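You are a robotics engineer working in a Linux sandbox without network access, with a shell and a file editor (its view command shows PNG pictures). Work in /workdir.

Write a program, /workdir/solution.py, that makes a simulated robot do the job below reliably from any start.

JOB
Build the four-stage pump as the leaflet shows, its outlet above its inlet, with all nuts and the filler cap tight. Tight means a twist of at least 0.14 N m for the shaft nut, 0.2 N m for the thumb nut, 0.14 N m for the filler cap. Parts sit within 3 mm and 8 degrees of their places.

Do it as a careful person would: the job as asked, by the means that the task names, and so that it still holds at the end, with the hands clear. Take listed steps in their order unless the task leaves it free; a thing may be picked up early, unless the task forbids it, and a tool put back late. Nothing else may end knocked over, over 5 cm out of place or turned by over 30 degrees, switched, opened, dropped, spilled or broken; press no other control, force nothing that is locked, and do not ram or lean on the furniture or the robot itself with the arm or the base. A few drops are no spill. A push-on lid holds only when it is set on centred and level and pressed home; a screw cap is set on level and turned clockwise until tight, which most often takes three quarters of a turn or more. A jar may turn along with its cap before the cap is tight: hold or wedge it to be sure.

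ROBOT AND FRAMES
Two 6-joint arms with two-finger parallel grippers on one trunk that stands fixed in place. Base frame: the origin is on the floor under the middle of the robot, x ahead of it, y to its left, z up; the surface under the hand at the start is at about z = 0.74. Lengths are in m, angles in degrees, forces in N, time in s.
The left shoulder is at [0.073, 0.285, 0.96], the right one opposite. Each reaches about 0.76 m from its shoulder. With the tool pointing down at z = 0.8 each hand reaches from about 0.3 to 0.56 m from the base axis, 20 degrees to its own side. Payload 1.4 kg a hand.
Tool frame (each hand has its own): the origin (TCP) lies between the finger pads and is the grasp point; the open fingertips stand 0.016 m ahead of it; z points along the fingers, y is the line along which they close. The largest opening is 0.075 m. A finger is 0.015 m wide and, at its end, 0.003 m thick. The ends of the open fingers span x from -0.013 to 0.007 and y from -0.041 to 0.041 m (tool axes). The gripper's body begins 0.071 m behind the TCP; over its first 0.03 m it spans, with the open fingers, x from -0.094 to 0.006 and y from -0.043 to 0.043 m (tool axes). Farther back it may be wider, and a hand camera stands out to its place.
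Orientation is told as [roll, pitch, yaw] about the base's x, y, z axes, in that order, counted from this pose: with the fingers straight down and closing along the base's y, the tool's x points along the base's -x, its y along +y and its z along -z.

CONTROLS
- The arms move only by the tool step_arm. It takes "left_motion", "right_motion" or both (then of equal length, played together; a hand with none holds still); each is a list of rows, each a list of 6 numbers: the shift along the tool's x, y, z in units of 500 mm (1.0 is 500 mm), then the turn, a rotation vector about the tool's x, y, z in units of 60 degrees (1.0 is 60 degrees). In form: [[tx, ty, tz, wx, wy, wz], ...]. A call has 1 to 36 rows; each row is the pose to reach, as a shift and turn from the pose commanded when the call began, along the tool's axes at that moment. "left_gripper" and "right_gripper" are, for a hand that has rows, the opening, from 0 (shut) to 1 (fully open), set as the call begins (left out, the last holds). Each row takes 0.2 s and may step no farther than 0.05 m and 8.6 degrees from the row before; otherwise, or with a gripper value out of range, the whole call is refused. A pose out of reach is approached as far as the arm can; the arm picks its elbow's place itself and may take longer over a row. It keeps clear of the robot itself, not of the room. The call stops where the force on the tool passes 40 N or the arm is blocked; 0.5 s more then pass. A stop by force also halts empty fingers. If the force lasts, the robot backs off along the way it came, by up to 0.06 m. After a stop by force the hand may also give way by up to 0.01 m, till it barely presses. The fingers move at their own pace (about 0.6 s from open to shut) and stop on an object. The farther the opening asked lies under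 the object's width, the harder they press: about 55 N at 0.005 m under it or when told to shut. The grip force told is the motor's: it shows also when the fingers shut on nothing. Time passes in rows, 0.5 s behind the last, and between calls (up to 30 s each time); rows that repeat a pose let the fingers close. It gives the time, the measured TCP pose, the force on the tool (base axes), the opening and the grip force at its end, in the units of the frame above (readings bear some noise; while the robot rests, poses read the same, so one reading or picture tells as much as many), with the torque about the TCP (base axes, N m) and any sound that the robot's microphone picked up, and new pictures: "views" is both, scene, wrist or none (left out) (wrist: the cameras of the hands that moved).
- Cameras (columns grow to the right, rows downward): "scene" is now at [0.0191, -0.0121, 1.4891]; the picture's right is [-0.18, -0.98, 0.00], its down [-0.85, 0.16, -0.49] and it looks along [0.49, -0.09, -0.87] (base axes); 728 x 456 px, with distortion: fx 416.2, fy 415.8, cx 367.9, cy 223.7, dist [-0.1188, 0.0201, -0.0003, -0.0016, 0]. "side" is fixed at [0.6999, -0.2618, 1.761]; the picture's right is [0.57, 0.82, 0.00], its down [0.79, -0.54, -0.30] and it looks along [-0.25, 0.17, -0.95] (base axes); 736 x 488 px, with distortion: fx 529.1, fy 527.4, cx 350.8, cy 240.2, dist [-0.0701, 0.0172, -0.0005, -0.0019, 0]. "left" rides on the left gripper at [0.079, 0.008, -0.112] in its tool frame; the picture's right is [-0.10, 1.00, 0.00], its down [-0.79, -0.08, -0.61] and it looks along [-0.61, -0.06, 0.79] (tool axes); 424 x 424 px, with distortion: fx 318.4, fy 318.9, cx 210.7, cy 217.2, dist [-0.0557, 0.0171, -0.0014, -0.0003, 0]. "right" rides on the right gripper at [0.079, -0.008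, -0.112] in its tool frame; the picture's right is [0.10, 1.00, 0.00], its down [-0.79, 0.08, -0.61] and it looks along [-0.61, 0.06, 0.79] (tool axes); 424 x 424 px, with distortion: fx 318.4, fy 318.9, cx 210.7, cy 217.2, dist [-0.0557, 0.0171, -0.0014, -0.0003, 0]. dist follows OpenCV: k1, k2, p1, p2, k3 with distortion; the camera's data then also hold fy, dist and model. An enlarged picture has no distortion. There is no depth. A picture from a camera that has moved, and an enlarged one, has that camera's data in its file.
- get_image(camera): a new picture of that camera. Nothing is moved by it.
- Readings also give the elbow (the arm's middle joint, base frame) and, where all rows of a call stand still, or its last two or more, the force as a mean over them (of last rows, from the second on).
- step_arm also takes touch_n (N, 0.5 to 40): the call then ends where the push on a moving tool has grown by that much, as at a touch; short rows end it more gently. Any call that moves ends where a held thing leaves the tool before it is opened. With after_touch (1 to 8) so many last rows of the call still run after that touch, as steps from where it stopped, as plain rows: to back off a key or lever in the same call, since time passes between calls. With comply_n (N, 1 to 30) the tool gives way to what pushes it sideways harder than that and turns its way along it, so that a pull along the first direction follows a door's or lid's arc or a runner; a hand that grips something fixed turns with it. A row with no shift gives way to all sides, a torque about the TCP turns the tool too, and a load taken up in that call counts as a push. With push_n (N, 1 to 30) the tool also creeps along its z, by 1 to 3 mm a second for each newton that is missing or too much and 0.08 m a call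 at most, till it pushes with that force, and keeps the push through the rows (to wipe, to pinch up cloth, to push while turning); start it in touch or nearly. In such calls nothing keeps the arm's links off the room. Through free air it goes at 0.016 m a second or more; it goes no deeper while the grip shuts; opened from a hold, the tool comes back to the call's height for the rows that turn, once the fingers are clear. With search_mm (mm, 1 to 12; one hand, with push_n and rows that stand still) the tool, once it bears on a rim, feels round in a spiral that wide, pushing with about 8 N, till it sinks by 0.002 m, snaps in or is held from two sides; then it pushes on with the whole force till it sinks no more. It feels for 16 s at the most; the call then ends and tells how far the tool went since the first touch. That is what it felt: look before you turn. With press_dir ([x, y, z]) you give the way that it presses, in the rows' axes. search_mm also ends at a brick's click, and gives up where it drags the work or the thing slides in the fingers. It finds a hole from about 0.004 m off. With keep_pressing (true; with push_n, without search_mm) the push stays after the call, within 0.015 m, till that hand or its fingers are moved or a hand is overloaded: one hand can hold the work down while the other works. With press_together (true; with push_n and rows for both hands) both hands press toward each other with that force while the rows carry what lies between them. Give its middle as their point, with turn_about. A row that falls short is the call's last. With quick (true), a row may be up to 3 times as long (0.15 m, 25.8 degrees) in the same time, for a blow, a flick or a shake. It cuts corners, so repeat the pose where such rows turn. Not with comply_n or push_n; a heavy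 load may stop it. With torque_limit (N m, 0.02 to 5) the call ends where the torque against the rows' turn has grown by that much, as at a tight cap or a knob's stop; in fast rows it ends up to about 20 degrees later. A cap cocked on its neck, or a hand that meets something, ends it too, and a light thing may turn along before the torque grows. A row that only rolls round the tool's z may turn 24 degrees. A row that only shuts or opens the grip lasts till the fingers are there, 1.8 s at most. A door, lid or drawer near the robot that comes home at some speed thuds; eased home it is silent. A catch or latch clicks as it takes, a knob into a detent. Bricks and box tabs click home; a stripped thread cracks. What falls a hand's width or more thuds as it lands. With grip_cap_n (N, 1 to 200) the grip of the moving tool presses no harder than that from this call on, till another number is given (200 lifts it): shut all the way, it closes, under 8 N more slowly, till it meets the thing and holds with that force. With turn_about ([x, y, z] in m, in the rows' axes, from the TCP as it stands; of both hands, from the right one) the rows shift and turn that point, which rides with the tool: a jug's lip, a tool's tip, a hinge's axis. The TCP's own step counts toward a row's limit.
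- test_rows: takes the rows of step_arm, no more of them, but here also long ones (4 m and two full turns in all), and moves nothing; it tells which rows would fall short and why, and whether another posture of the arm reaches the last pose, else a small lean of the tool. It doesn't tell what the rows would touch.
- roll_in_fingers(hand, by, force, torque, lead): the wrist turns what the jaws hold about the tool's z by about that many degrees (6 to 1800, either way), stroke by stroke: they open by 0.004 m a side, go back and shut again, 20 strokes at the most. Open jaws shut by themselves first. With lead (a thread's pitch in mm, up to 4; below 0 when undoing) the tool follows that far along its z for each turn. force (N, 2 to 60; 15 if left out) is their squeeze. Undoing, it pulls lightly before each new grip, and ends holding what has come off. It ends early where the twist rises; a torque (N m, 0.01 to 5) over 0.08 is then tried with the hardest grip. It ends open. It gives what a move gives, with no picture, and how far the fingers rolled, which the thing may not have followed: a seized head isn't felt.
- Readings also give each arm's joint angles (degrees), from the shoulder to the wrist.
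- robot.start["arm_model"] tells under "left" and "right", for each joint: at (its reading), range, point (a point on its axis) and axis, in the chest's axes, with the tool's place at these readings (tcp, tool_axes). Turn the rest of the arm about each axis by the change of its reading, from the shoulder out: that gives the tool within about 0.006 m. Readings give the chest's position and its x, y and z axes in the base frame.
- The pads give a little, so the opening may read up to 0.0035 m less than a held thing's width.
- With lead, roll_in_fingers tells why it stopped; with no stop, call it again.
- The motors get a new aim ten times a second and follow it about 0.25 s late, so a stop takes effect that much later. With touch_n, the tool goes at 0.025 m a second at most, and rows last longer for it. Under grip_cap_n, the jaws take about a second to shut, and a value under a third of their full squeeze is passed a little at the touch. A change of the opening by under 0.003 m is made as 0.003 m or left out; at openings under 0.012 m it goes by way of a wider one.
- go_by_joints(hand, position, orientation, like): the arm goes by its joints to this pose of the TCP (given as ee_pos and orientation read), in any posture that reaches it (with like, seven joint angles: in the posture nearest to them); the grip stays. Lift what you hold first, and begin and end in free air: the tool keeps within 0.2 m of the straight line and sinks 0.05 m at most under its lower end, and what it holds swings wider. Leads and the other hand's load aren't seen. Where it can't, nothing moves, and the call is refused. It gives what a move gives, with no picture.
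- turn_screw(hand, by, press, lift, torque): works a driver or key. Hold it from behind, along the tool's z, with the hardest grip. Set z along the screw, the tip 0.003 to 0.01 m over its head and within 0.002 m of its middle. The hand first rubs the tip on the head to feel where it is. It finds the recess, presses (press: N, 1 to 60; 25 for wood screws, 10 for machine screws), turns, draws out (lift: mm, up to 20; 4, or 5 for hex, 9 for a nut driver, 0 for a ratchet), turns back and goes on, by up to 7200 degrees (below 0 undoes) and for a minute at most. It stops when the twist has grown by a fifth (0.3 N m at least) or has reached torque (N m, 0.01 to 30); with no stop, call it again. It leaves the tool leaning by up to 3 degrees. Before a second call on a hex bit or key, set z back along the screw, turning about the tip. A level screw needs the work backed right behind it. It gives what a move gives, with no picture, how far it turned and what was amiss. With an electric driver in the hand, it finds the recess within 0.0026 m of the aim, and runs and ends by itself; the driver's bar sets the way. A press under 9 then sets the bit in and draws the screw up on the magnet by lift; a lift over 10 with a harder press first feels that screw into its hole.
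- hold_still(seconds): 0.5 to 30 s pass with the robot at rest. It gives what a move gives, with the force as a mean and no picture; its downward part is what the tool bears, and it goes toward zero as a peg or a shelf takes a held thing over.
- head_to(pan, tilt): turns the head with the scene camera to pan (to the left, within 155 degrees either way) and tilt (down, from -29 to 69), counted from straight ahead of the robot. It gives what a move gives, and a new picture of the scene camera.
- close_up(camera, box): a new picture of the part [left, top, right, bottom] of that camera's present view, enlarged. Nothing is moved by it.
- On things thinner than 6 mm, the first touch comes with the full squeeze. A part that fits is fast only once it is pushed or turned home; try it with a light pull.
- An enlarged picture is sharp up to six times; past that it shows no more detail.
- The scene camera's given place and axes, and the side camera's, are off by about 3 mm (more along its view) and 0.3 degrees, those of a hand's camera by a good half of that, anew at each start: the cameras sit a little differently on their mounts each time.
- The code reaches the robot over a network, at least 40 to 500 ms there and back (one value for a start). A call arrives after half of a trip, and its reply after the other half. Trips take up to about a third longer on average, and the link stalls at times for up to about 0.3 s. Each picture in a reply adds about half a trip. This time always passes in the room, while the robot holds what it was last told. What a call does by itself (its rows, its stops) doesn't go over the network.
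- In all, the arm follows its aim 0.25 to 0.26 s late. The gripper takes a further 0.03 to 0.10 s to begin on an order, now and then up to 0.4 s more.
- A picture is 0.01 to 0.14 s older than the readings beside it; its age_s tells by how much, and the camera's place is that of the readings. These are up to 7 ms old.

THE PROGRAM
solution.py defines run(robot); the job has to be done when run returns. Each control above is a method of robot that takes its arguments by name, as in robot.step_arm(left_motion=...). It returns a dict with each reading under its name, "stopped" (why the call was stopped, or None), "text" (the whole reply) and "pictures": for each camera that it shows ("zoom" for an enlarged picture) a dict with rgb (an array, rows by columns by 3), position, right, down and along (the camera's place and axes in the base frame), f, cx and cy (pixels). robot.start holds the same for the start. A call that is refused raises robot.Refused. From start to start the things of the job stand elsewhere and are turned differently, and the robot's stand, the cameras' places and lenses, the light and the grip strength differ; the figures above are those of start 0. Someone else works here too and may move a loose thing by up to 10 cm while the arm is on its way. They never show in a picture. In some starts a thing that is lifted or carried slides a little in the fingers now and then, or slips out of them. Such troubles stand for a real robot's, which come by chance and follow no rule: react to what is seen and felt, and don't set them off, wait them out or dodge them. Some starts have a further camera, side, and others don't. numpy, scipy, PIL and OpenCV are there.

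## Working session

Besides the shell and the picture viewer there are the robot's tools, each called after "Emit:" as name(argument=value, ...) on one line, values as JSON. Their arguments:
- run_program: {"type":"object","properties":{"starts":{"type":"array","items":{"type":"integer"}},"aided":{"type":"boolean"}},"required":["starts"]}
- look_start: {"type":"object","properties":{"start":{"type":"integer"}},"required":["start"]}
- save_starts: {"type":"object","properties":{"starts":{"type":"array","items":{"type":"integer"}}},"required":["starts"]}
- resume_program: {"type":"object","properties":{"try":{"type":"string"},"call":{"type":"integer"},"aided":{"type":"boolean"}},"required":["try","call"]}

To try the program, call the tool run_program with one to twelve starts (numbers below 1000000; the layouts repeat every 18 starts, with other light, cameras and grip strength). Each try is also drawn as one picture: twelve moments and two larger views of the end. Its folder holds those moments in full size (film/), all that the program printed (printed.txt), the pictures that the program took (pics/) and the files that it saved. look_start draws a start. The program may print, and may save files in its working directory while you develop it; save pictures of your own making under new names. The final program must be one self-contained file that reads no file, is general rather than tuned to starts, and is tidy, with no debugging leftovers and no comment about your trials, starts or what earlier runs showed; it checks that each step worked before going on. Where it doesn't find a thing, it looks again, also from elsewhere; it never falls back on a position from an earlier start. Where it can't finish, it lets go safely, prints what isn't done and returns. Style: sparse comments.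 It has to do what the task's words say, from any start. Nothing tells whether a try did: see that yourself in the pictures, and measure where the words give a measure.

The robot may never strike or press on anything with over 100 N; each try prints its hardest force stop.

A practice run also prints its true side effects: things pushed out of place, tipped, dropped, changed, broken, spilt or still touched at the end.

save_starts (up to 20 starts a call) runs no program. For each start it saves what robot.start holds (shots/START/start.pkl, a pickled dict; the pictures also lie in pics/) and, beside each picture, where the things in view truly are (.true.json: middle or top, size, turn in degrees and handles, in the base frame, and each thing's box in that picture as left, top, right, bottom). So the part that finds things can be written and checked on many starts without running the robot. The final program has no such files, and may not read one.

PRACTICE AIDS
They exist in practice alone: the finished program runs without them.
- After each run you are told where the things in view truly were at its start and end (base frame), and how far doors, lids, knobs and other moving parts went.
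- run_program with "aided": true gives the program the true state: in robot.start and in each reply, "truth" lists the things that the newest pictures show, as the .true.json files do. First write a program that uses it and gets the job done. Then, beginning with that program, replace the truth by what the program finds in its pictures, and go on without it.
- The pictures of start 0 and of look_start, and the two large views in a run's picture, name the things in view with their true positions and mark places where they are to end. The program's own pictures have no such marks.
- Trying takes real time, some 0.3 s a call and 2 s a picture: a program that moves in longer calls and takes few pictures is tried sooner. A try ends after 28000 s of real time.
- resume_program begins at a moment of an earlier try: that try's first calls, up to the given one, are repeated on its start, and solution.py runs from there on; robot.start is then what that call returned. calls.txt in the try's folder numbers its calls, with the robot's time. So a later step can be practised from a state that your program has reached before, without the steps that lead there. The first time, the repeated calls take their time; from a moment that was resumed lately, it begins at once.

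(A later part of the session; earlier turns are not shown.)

```bash
cd /workdir && cat src/g_survey.py src/c_models.py
```

```text
# ---------------------------------------------------------------- surveying the table

TABLE = 0.74
WHOLE_TABLE = box_points([0.52, 0, TABLE], [0.36, 0.58, 0])
CELL = 0.002


def largest(mask):
    """Cells (row, column) of the largest patch of a mask."""
    _, labels, stats, _ = cv2.connectedComponentsWithStats(mask.astype(np.uint8))
    return np.argwhere(labels == 1 + np.argmax(stats[1:, 4])) if len(stats) > 1 else np.zeros((0, 2), int)


def disc(radius):
    return cv2.getStructuringElement(cv2.MORPH_ELLIPSE, (2 * radius + 1,) * 2)


def morphed(mask, how, radius):
    return cv2.morphologyEx(mask.astype(np.uint8), how, disc(radius)) > 0


def tint(rgb):
    """Brightness, redness and blueness, as logarithms."""
    r, g, b = np.moveaxis(np.log(rgb + 8.0), -1, 0)
    return np.stack([g, r - g, b - g], -1)


class HeadCamera:
    def __init__(self, robot):
        self.robot, self.lens = robot, None

    def turn(self, pan, tilt):
        self.lens = View(self.robot.head_to(pan=pan, tilt=tilt)["pictures"]["scene"])

    def look(self, points):
        return View(self.robot.close_up(camera="scene", box=self.lens.box_round(points))["pictures"]["zoom"])

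    @staticmethod
    def uncertainty(_):
        return slack(0.3, 0.1)


class Chart:
    """A picture laid flat on the table, in colours relative to the table's."""

    ORIGIN = np.array([0.14, -0.58])
    SHAPE = (370, 580)

    def __init__(self, view):
        self.view = view
        self.points = self.place(np.stack(np.indices(self.SHAPE), -1))
        self.valid = view.shows(self.points)
        colours = tint(view.sample(self.points))
        self.table = np.median(colours[self.valid & (np.abs(self.points[..., 0] - 0.52) < 0.2)], axis=0)
        self.colours = colours - self.table
        self.light, self.red, self.blue = np.moveaxis(self.colours, -1, 0)
        self.green = self.valid & (self.red < -0.6)
        self.bluish = self.valid & (self.blue - self.red > 0.38) & ~self.green
        like_table = self.valid & (np.abs(self.light) < 0.35) & (np.abs(self.blue - self.red) < 0.07)
        self.plain = morphed(like_table, cv2.MORPH_OPEN, 3)

    def place(self, cells):
        xy = self.ORIGIN + np.asarray(cells) * CELL
        return np.concatenate([xy, np.full(xy.shape[:-1] + (1,), TABLE)], -1)

    def hull(self, cells, grow=0):
        mask = np.zeros(self.SHAPE, np.uint8)
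        if len(cells) > 2:
            cv2.fillConvexPoly(mask, cv2.convexHull(np.round(cells[:, ::-1]).astype(np.int32)), 1)
        return morphed(mask, cv2.MORPH_DILATE if grow > 0 else cv2.MORPH_ERODE, abs(grow))

    def shade(self, points, grow=1):
        """The cells that a convex thing hides."""
        rays = points - self.view.p
        hits = self.view.p[:2] + rays[:, :2] * (TABLE - self.view.p[2]) / rays[:, 2:].clip(max=-0.02)
        return self.hull((hits - self.ORIGIN) / CELL, grow)

    def footprint(self, block, grow):
        x, y, long, wide, yaw, _, top = block
        corners = box_points(0, [long, wide, (top - TABLE) / 2]) @ about(2, yaw * DEG).T
        return self.shade([x, y, (TABLE + top) / 2] + corners, grow)

    def tabletop(self):
        labels = cv2.connectedComponents(self.plain.astype(np.uint8))[1]
        middle = self.plain & (np.abs(self.points[..., 0] - 0.55) < 0.1) & (np.abs(self.points[..., 1]) < 0.4)
        return self.hull(np.argwhere(np.isin(labels, np.unique(labels[middle]))), -2)

    def tray(self):
        cells = largest(self.bluish)
        if len(cells) < 2000:
            return []
        top = TABLE + 0.012
        rim = self.view.on_level(self.view.pixel(self.place(cells)), top - 0.006)[:, :2]
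        middle, sides, yaw = cv2.minAreaRect(rim.astype(np.float32))
        return [[*middle, *np.divide(sides, 2), yaw, 0, top]]

    def leaflet(self):
        """A wall along the foot of the leaflet's stand."""
        white = self.valid & (self.light > 0.03) & (self.blue - self.red > 0.08) & (self.points[..., 0] > 0.55)
        cells = largest(morphed(morphed(white, cv2.MORPH_OPEN, 1), cv2.MORPH_CLOSE, 2))
        if len(cells) < 1500:
            return []
        sheet = self.hull(cells)
        columns = np.flatnonzero(sheet.any(0))
        foot = self.place(np.c_[sheet.argmax(0)[columns], columns])
        inner = foot[len(foot) // 5:-len(foot) // 5]
        slope, offset = np.polyfit(inner[:, 1], inner[:, 0], 1)
        ends = foot[foot[:, 0] < slope * foot[:, 1] + offset + 0.01][[0, -1], 1]
        y, yaw = ends.mean(), -np.arctan(slope) / DEG
        return [[slope * y + offset + 0.15, y, 0.15, np.ptp(ends) / 2 + 0.005, yaw, 0, TABLE + 0.3]]

    def things(self, seen, tray):
        """The cells where something covers the table or the tray."""
        weight = (self.plain & seen).astype(np.float32)[..., None]
        smooth = cv2.GaussianBlur(np.dstack([self.colours * weight, weight]), (0, 0), 12)
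        odd = np.linalg.norm((self.colours - smooth[..., :3] / (smooth[..., 3:] + 1e-4)) * [1, 1.5, 1.5], axis=-1)
        covered = cv2.GaussianBlur(odd.clip(max=0.3), (0, 0), 1.5) > 0.045 + np.median(odd[self.plain])
        for block in tray:
            floor = self.footprint(block, -5)
            covered &= ~self.footprint(block, 2)
            if (floor & self.bluish).any():
                blueness = self.blue - self.red
                covered |= floor & (blueness < 0.78 * np.median(blueness[floor & self.bluish]))
        return ndimage.binary_fill_holes(morphed(covered & seen, cv2.MORPH_CLOSE, 2))


def find_pump(camera):
    """The pump's base: the green thing that its edge model fits."""
    for pan, tilt in ((0, 56), (15, 54), (-15, 54), (0, 48)):
        camera.turn(pan, tilt)
        chart = Chart(camera.lens)
        green = morphed(chart.green, cv2.MORPH_CLOSE, 4)
        for _ in range(2):
            cells = largest(green)
            if len(cells) > 300:
                green[tuple(cells.T)] = False
                t = chart.view.on_level(chart.view.pixel(chart.place(cells.mean(0))), TABLE + 0.022) - 0.022 * UP
                view = camera.look(box_points(t + 0.07 * UP, [0.07, 0.09, 0.1]))
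                fit = search_model(view, base_edges, t, EYE, slack([8, 8, 0.1], [0.02, 0.02, 2]))
                log("pump", fit.t * 1e3, rotvec(fit.R) / DEG, fit.score)
                if fit.score > 0.4:
                    return Bench(fit.t, fit.R)
    raise Trouble("the pump's base is not in sight")


class Survey:
    """Brings the list of loose parts up to date from one camera's view."""

    def __init__(self, bench, camera, points=None):
        self.bench, self.camera = bench, camera
        self.chart = chart = Chart(camera.look(WHOLE_TABLE if points is None else points))
        if points is None:
            bench.tabletop, bench.tray = chart.tabletop(), chart.tray() or bench.tray
            bench.walls = bench.walls or chart.leaflet()
        self.seen = chart.valid & bench.tabletop
        for block in bench.walls + OWN_BODY[:1] * isinstance(camera, HeadCamera):
            self.seen &= ~chart.footprint(block, 2)
        for solid in bench.outlines():
            self.seen &= ~chart.shade(solid, 2)
        self.covered = chart.things(self.seen, bench.tray)
        bench.loose = [part for part in bench.loose if self.still_there(part)]
        for part in bench.loose:
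            self.covered &= ~chart.shade(part.outline(), 3)
        for _ in range(30):
            depth = cv2.distanceTransform(self.covered.astype(np.uint8), cv2.DIST_L2, 5) * CELL
            cell = np.unravel_index(depth.argmax(), depth.shape)
            if depth[cell] < 0.0065:
                break
            self.identify(chart.place(cell), depth[cell])

    def still_there(self, part):
        top = part.t + part.size.radius * toward(np.arange(0, 360, 45)) + min(part.size.height, 0.024) * UP
        cells = self.chart.shade(top, 0)
        return (cells & self.seen).sum() < 0.4 * cells.sum() + 1 or self.covered[cells & self.seen].mean() > 0.5

    def identify(self, spot, radius):
        """Looks closely at a patch and lists the part whose edges and colour fit it best."""
        bench, chart = self.bench, self.chart
        view = self.camera.look(box_points(spot, [0.05, 0.05, 0.02]))
        for solid in bench.outlines():
            view.cover(solid)
        in_tray = bench.tray and gaps(spot + 0.005 * UP, 0, bench.tray) < 0
        doubt = self.camera.uncertainty(spot)
        best, rating = None, 0.42
        for name, size in KINDS.items():
            if not 0.25 * size.radius < radius < 1.5 * size.radius + 0.008:
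                continue
            t = chart.view.on_level(chart.view.pixel(spot), TABLE + size.height / 2)
            t[2] = TABLE + 0.0035 * bool(in_tray)
            rim = 0.78 * size.radius * toward(np.arange(0, 360, 15)) + min(size.height, 0.028) * UP
            if name == "head" and not (chart.green & chart.shade(t + rim)).any():
                continue
            shift = 3 + 150 * radius + 500 * max(size.radius - radius, 0)
            B = widened(doubt @ doubt.T, [shift, shift, 0.3], [0.1, 0.1, 5])
            yaws = np.arange(0, size.period, 10) if size.period < 360 or name == "head" else [0]
            fit = max((fit_model(view, part_edges(name), t, about(2, yaw * DEG), B, 2) for yaw in yaws), key=by_score)
            hue = (np.median(tint(view.sample(fit.t + rim[None]))[0], axis=0) - chart.table)[1:]
            score = fit.score - 0.3 * np.linalg.norm(hue - size.hue)
            if score > rating:
                best, rating = Part(name, fit.t, upright(fit.R) @ fit.R), score
        log("identify", spot[:2], "%.0f" % (radius * 1e3), best and best.name, "%.2f" % rating)
        self.covered &= ~chart.shade(spot + (radius + 0.004) * toward(np.arange(0, 360, 30)))
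        if best:
            self.covered &= ~chart.shade(best.outline(), 3)
            bench.loose = [part for part in bench.loose if np.linalg.norm(part.t - best.t) > best.size.radius] + [best]


# ---------------------------------------------------------------- shapes, in mm

MM = 0.001
NEAR, FAR, ROUND = 0, 180, None

# A finger along its length (tool z): its thickness and its far edge (tool x); the near edge is straight.
FINGER = np.array([[15.2, 2.63, -6], [10, 3.64, -10], [0, 5.42, -18], [-10, 7.11, -25], [-20, 10.96, -32],
                   [-35, 17.36, -50], [-55, 23, -85]])
FINGER_NEAR = 6.0
FINGER_BALLS = 64
FINGER_INNER = np.array([[14, -6.2], [10, -9.75], [3, -16.2], [-6, -22.3], [-16, -28.6]])

# Pump frame: origin on the table under the shaft, x away from the robot.
PUMP = SimpleNamespace(
    fixture_x=66.1, fixture_y=78.1, fixture_low=8.6, fixture_top=8.0, screw_x=58.0, screw_y=70.0, screw_r=4.25,
    screw_top=9.8, plate_x=49.05, plate_y=61.4, plate_low=11.4, plate_top=17.9, body_r=32.8, body_top=53.0,
    ring_outer=24.4, ring_low=54.15, ring_inner=20.7, ring_top=57.55, inlet_x=49.4, inlet_z=34.15, inlet_r=10.8,
    rod_y=50.0, rod_r=3.75, rod_thread=178.7, rod_top=197.2, thread_r=3.72, tip_r=2.6, hex_r=5.72, hex_top=136.0,
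    shaft_thread=143.05, shaft_top=154.45)

IMPELLER = SimpleNamespace(
    disc_r=23.5, disc_top=2.25, hub_r=9.1, hub_top=12.0, hex_r=6.1, vane_at=29.4, vane_sweep=4.16, vane_curl=-0.017,
    vane_top=9.1, vane_half=0.9, vane_end=22.3)

HEAD = SimpleNamespace(
    body_r=28.7, shoulder=21.0, top_r=25.95, top=23.65, ear_y=50.0, ear_r=11.8, ear_low=14.15, hole_r=4.4,
    arm_half=9.9, boss_r=12.3, boss_top=32.3, neck_r=8.95, neck_tip=7.9, neck_top=40.0, port_x=46.0, port_z=13.2,
    port_r=10.35)

# Turned parts: rims as (radius, height, the half that shows), walls as (radius, low, high), knurl as (lobes, depth).
TURNED = {
    "seal": ([[11.72, 11, ROUND], [6.3, 11, ROUND], [12.04, 8.27, NEAR], [11.96, 0.1, NEAR]],
             [[12, 8.5, 10.7], [12, 0.3, 2.5]], None),
    "sleeve": ([[9.06, 11.8, FAR], [9.61, 11.39, NEAR], [7.02, 12.04, NEAR], [6.1, 10.91, FAR], [9.58, 0.42, NEAR]],
               [[9.5, 1, 11]], None),
    "collar": ([[8.88, 7.8, FAR], [9.08, 7.79, NEAR], [5.28, 8.08, NEAR], [4.46, 7.1, FAR], [9.01, 0.22, NEAR]],
               [[9, 0.6, 7.4]], None),
    "diffuser": ([[29.02, 0.23, NEAR], [29.07, 23.62, NEAR], [23.46, 28, ROUND], [21.73, 28.3, FAR],
                  [10.4, 28.05, ROUND], [12.09, 28.03, NEAR]], [[29, 1, 23]], None),
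    "shaft nut": ([[8.88, 14, ROUND], [9.74, 13.21, NEAR], [4.54, 14, ROUND], [9.74, 0.3, NEAR]],
                  [[9.6, 1, 13]], [14, 0.029]),
    "thumb nut": ([[12.85, 14, FAR], [13.1, 13.7, NEAR], [4.6, 14.07, ROUND], [13.1, 4.25, NEAR]],
                  [[12.98, 5, 13.5]], [16, 0.031]),
    "cap": ([[13.31, 14, ROUND], [14.59, 12.85, NEAR], [14.6, 0.3, NEAR]], [[14.47, 1, 12.5]], [18, 0.034]),
}


def in_metres(edges):
    return np.vstack(edges) * ([MM] * 3 + [1] * 8)


def polyline(points, channel=ANY, sign=0, n=1):
    """Edges along a chain of points that has its outside on the right, seen from above."""
    a, b = np.repeat(points[:-1], n, axis=0), np.repeat(points[1:], n, axis=0)
    share = np.tile((np.arange(n) + 0.5) / n, len(points) - 1)[:, None]
    return edge_points(a + share * (b - a), unit(b - a), unit(np.cross(b - a, UP)), channel, sign)


def turned_edges(kind, eye):
    rims, walls, knurl = TURNED[kind]
    eye = eye / MM
    edges = [flanks([0, 0], r, low, high, eye, n=int(high - low) // 2 + 2) for r, low, high in walls]
    for r, z, half in rims:
        if knurl:
            k = np.arange(2 * knurl[0] + 1)
            rim = polyline(r * (1 - knurl[1] * (k % 2))[:, None] * toward(k * 180 / knurl[0]) + z * UP)
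        else:
            rim = ring(z * UP, r, n=40)
        shown = half is ROUND or np.abs(wrap(bearing(rim) - bearing(eye) - half)) < 80
        edges.append(rim[shown].reshape(-1, rim.shape[1]))
    return in_metres(edges)


def impeller_edges(eye):
    d, eye = IMPELLER, eye / MM
    front = bearing(eye)
    edges = [ring([0, 0, 0], d.disc_r, n=24, middle=front, half=85),
             ring(d.disc_top * UP, d.disc_r, n=16, middle=front, half=70),
             ring(d.hub_top * UP, d.hub_r, LIGHT, -1, 30),
             polyline(d.hex_r * toward(np.arange(7) * 60) + d.hub_top * UP, LIGHT, 1, 4)]
    r = np.linspace(10.5, d.vane_end, 7)[:, None]
    for k in range(6):
        spine = r * toward(60 * k + d.vane_at + (r[:, 0] - 16) * (d.vane_sweep + d.vane_curl * (r[:, 0] - 16)))
        side = unit(np.cross(np.gradient(spine, axis=0), UP)) * d.vane_half
        spine = spine + d.vane_top * UP
        edges += [polyline(spine + side, LIGHT, -1), polyline((spine - side)[::-1], LIGHT, -1)]
    return unhidden(in_metres(edges), eye * MM, [np.array([0, 0, d.hub_r, 0, d.hub_top]) * MM])


def head_solids():
    d = HEAD
    cylinders = [[0, 0, d.body_r, 0, d.shoulder], [0, 0, d.top_r, 0, d.top], [0, 0, d.boss_r, 0, d.boss_top],
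                 [0, 0, d.neck_r, 0, d.neck_top - 1], [0, d.ear_y, d.ear_r, d.ear_low, d.top],
                 [0, -d.ear_y, d.ear_r, d.ear_low, d.top]]
    boxes = [[[-d.arm_half, -d.ear_y, d.ear_low], [d.arm_half, d.ear_y, d.top]],
             [[1 - d.port_x, -8, d.port_z - 8], [0, 8, d.port_z + 8]]]
    return np.array(cylinders) * MM, np.array(boxes) * MM


def head_edges(eye):
    d, eye = HEAD, eye / MM
    front = bearing(eye)
    edges = [ring([0, 0, 0], d.body_r, GREEN, -1, 20, front, 80),
             flanks([0, 0], d.body_r, 1, d.shoulder - 1, eye, GREEN, -1, 6),
             ring(d.top * UP, d.top_r, ANY, 0, 16, 180, 60), ring(d.top * UP, d.top_r, ANY, 0, 16, 0, 60),
             ring(d.neck_top * UP, d.neck_tip, ANY, 0, 14, front + 180, 70),
             ring(d.boss_top * UP, d.neck_r, GREEN, 1, 10, front, 70),
             flanks([0, 0], d.neck_r, d.boss_top + 1, d.neck_top - 1, eye, ANY, 0, 3),
             ring(d.boss_top * UP, d.boss_r, ANY, 0, 12, front, 70)]
    for s in (-1, 1):
        ear = np.array([0, s * d.ear_y, 0])
        edges += [ring(ear + d.top * UP, d.ear_r, ANY, 0, 22, 90 * s, 115),
                  ring(ear + d.top * UP, d.hole_r, ANY, 0, 14),
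                  ring(ear + d.ear_low * UP, d.ear_r, ANY, 0, 12, bearing(eye - ear), 80),
                  flanks(ear, d.ear_r, d.ear_low + 1, d.top - 1, eye, GREEN, -1, 3)]
        edges += [line([x, s * 29, d.top], [x, s * 42, d.top], [x, 0, 0], n=5) for x in (-d.arm_half, d.arm_half)]
        across = s * unit(np.cross(eye - d.port_z * UP, EYE[0]))
        rim = d.port_z * UP + d.port_r * across
        edges.append(line(rim - [31, 0, 0], rim - [d.port_x - 2, 0, 0], across, GREEN, -1, 6))
    edges.append(ring([-d.port_x, 0, d.port_z], d.port_r - 0.5, ANY, 0, 20, axes=EYE[1:]))
    return unhidden(in_metres(edges), eye * MM, *head_solids())


def part_edges(kind):
    return {"impeller": impeller_edges, "head": head_edges}.get(kind) or (lambda eye: turned_edges(kind, eye))


def base_solids():
    d = PUMP
    cylinders = [[0, 0, d.body_r, 0, d.body_top], [0, 0, 5, 0, d.hex_top]]
    boxes = [[[1 - d.inlet_x, -13, d.inlet_z - 11], [0, 13, d.inlet_z + 11]],
             [[1 - d.plate_x, 1 - d.plate_y, d.plate_low], [d.plate_x - 1, d.plate_y - 1, d.plate_top - 1]]]
    for s in (-1, 1):
        cylinders += [[0, s * d.rod_y, d.rod_r, 0, d.rod_top - 2], [0, s * d.rod_y, 8, 0, d.plate_top + 16]]
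        boxes += [[[s * 56 - 7, -18, 0], [s * 56 + 7, 18, 20]], [[-16, s * 68 - 7, 0], [16, s * 68 + 7, 20]]]
    return np.array(cylinders) * MM, np.array(boxes) * MM


def base_edges(eye):
    d, eye = PUMP, eye / MM
    front = bearing(eye)
    plates = [([d.plate_x, d.plate_y], d.plate_low, d.plate_top, GREEN, -1, 20),
              ([d.fixture_x, d.fixture_y], d.fixture_low, d.fixture_top, WARM, 1, 16)]
    threads = [(0, d.shaft_thread, d.shaft_top)] + [(y, d.rod_thread, d.rod_top) for y in (d.rod_y, -d.rod_y)]
    edges = []
    for s in (-1, 1):
        for half, low, top, channel, sign, n in plates:
            for i in (0, 1):
                middle = s * half[i] * EYE[i] + (low if eye[i] * s > half[i] else top) * UP
                reach = (half[1 - i] - 4) * EYE[1 - i]
                edges.append(line(middle - reach, middle + reach, s * EYE[i], channel, sign, n))
        edges += [ring([s * d.screw_x, y, d.screw_top], d.screw_r, LIGHT, 1, 8) for y in (-d.screw_y, d.screw_y)]
        rod = np.array([0, s * d.rod_y, 0])
        edges.append(flanks(rod, d.rod_r, 40, d.rod_thread - 2, eye, n=24))
    for y, low, top in threads:
        facing = bearing(eye - [0, y, 0])
        edges += [flanks([0, y], d.thread_r, low + 1, top - 2, eye, n=4),
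                  ring([0, y, top], d.tip_r, ANY, 0, 6, facing + 180, 55),
                  ring([0, y, low], d.rod_r, ANY, 0, 4, facing, 55)]
    corners = d.hex_r * toward(30 + 60 * np.arange(6))
    order = np.argsort(wrap(bearing(corners - eye) - front - 180))
    edges += [line(c + 60 * UP, c + (d.hex_top - 1) * UP, c, n=16) for c in corners[order[[0, -1]]]]
    edges += [ring(d.ring_low * UP, d.ring_outer, GREEN, 1, 20, front, 73),
              ring(d.ring_top * UP, d.ring_inner, GREEN, -1, 20, front, 73),
              ring(d.body_top * UP, d.body_r, ANY, 0, 24, front + 180, 75),
              flanks([0, 0], d.body_r, 28, d.body_top - 3, eye, n=5),
              ring([-d.inlet_x, 0, d.inlet_z], d.inlet_r, RED, -1, 24, axes=EYE[1:])]
    return unhidden(in_metres(edges), eye * MM, *base_solids())


def finger_edges(width):
    edges = []
    for s in (-1, 1):
        outer = np.c_[np.full(6, FINGER_NEAR), s * (width / MM / 2 + FINGER[:6, 1]), FINGER[:6, 0]]
        inner = np.c_[FINGER_INNER[:, 1], np.full(5, s * width / MM / 2), FINGER_INNER[:, 0]]
        edges += [line(a, b, [0, s, 0], LIGHT, 1, 5) for a, b in zip(outer[:-1], outer[1:])]
        edges += [line(a, b, [0, -s, 0], LIGHT, 1, 5) for a, b in zip(inner[:-1], inner[1:])]
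        edges.append(line(outer[0] - [0, s * 2, 0], outer[0], UP, LIGHT, 1, 4))
    edges = in_metres(edges)
    return lambda eye: edges


def finger_solids(width):
    """Convex pieces of the hand that show in its own camera."""
    stations = np.array([[[x, width / MM / 2 + y, z] for x in (FINGER_NEAR, far) for y in (0, thick)]
                         for z, thick, far in FINGER])
    pieces = [stations[k:k + 2].reshape(-1, 3) * [1, s, 1] for k in range(len(stations) - 1) for s in (-1, 1)]
    rail = np.array([[x, y, z] for x in (-94, 6) for y in (-70, 70) for z in (-60, -80)])
    return [piece * MM for piece in pieces + [rail]]


@lru_cache(maxsize=None)
def hand_balls(width_mm):
    """Balls (x, y, z, radius) that fill the hand; the fingers' come first."""
    balls = []
    for z in (13, 7, 0, -8, -17, -28, -40, -50):
        thick, far = (np.interp(-z, -FINGER[:, 0], FINGER[:, k]) for k in (1, 2))
        r = thick / 2
        for x in np.linspace(FINGER_NEAR - r, far + r, 4):
            balls += [[x, s * (width_mm / 2 + r), z, r] for s in (-1, 1)]
    balls += [[x, y, -70, 11] for x in np.linspace(-83, -5, 6) for y in np.linspace(-33, 33, 5)]
    balls += [[-44, 0, z, 33] for z in (-100, -125, -150)] + [[-44, 0, -175, 45], [-80, 0, -88, 17]]
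    balls += [[x, 0, -112, 9] for x in (-5, 10, 25, 40, 55)] + [[86, y, -120, 14] for y in (-8, 8)]
    return np.array(balls) * MM
```

```bash
cd /workdir && python3 dev/final.py && cp solution.py bak/final_051.py && rm -rf bak/src_051 && cp -r src bak/src_051 && grep -n "log(\|keep(\|checkpoint(\|open(\|pickle" solution.py | head; diff solution.py bak/final_050.py | head -60; ls runs | awk -F_ '{print $2}' | sort -u | tr '\n' ' '
```

```text
lines 2045 long []
unused top ['run']
attrs stored not read set()
keywords not read set()
unused in finger_edges {'eye'}
1248:    r, g, b = np.moveaxis(np.log(rgb + 8.0), -1, 0)
887,895d886
<     def carried(self, t, heading, yaw=None, tilt=0.0):
<         """For a part given in the tool's frame: the tool's pose that has it at t, tipped back about its middle."""
<         R = leaning(heading, np.arctan2(-self.R[0, 2], -self.R[2, 2]) / DEG)
<         R = upright(R @ self.R) @ R
<         if yaw is not None:
<             R = about(2, wrap(yaw - bearing((R @ self.R)[:, 0]), self.size.period) * DEG) @ R
<         R = rotation(tilt * DEG * toward(heading - 90)) @ R
<         return t + self.size.height / 2 * (UP - R @ self.R[:, 2]) - R @ self.t, R
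< 
1660a1652,1661
>     def carrying(self, arm, t, heading, yaw=None, tilt=0.0):
>         """The tool's pose that has the held part at t, upright or tipped back about its middle."""
>         held = arm.held
>         R = leaning(heading, np.arctan2(-held.R[0, 2], -held.R[2, 2]) / DEG)
>         R = upright(R @ held.R) @ R
>         if yaw is not None:
>             R = about(2, wrap(yaw - bearing((R @ held.R)[:, 0]), held.size.period) * DEG) @ R
>         R = rotation(tilt * DEG * toward(heading - 90)) @ R
>         return t + held.size.height / 2 * (UP - R @ held.R[:, 2]) - R @ held.t, R
> 
1666c1667
<         self.go(arm, arm.angles(*arm.held.carried(spot + 0.015 * UP, heading, tilt=tilt)))
---
>         self.go(arm, arm.angles(*self.carrying(arm, spot + 0.015 * UP, heading, tilt=tilt)))
1669c1670
<             p, R = arm.held.carried(spot + z * UP, heading, tilt=tilt)
---
>             p, R = self.carrying(arm, spot + z * UP, heading, tilt=tilt)
1686c1687
<             poses = [arm.held.carried(*option, tilt=tilt) for option in options]
---
>             poses = [self.carrying(arm, *option, tilt=tilt) for option in options]
1741c1742
<         poses = [arm.held.carried(self.bench.at(place.y, place.rest + 0.003), heading, tilt=tilt) for tilt in tilts]
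---
>         poses = [self.carrying(arm, self.bench.at(place.y, place.rest + 0.003), heading, tilt=tilt) for tilt in tilts]
1752c1753
<             return arm.held.carried(t, heading + turn, yaw, tilt)
---
>             return self.carrying(arm, t, heading + turn, yaw, tilt)
start0 start1 start10 start107 start11 start110 start112 start113 start114 start115 start116 start117 start118 start12 start120 start122 start124 start125 start14 start15 start17 start198 start199 start20 start201 start205 start206 start207 start209 start211 start212 start213 start214 start215 start218 start220 start221 start222 start224 start225 start226 start228 start230 start231 start232 start233 start3 start306 start307 start308 start309 start310 start311 start313 start314 start317 start319 start320 start322 start326 start330 start332 start333 start336 start339 start342 start343 start344 start345 start346 start347 start348 start349 start350 start351 start352 start353 start354 start355 start356 start357 start358 start359 start361 start368 start369 start377 start386 start39 start395 start4 start5 start6 start67 start7 start8 start88 start9 
```

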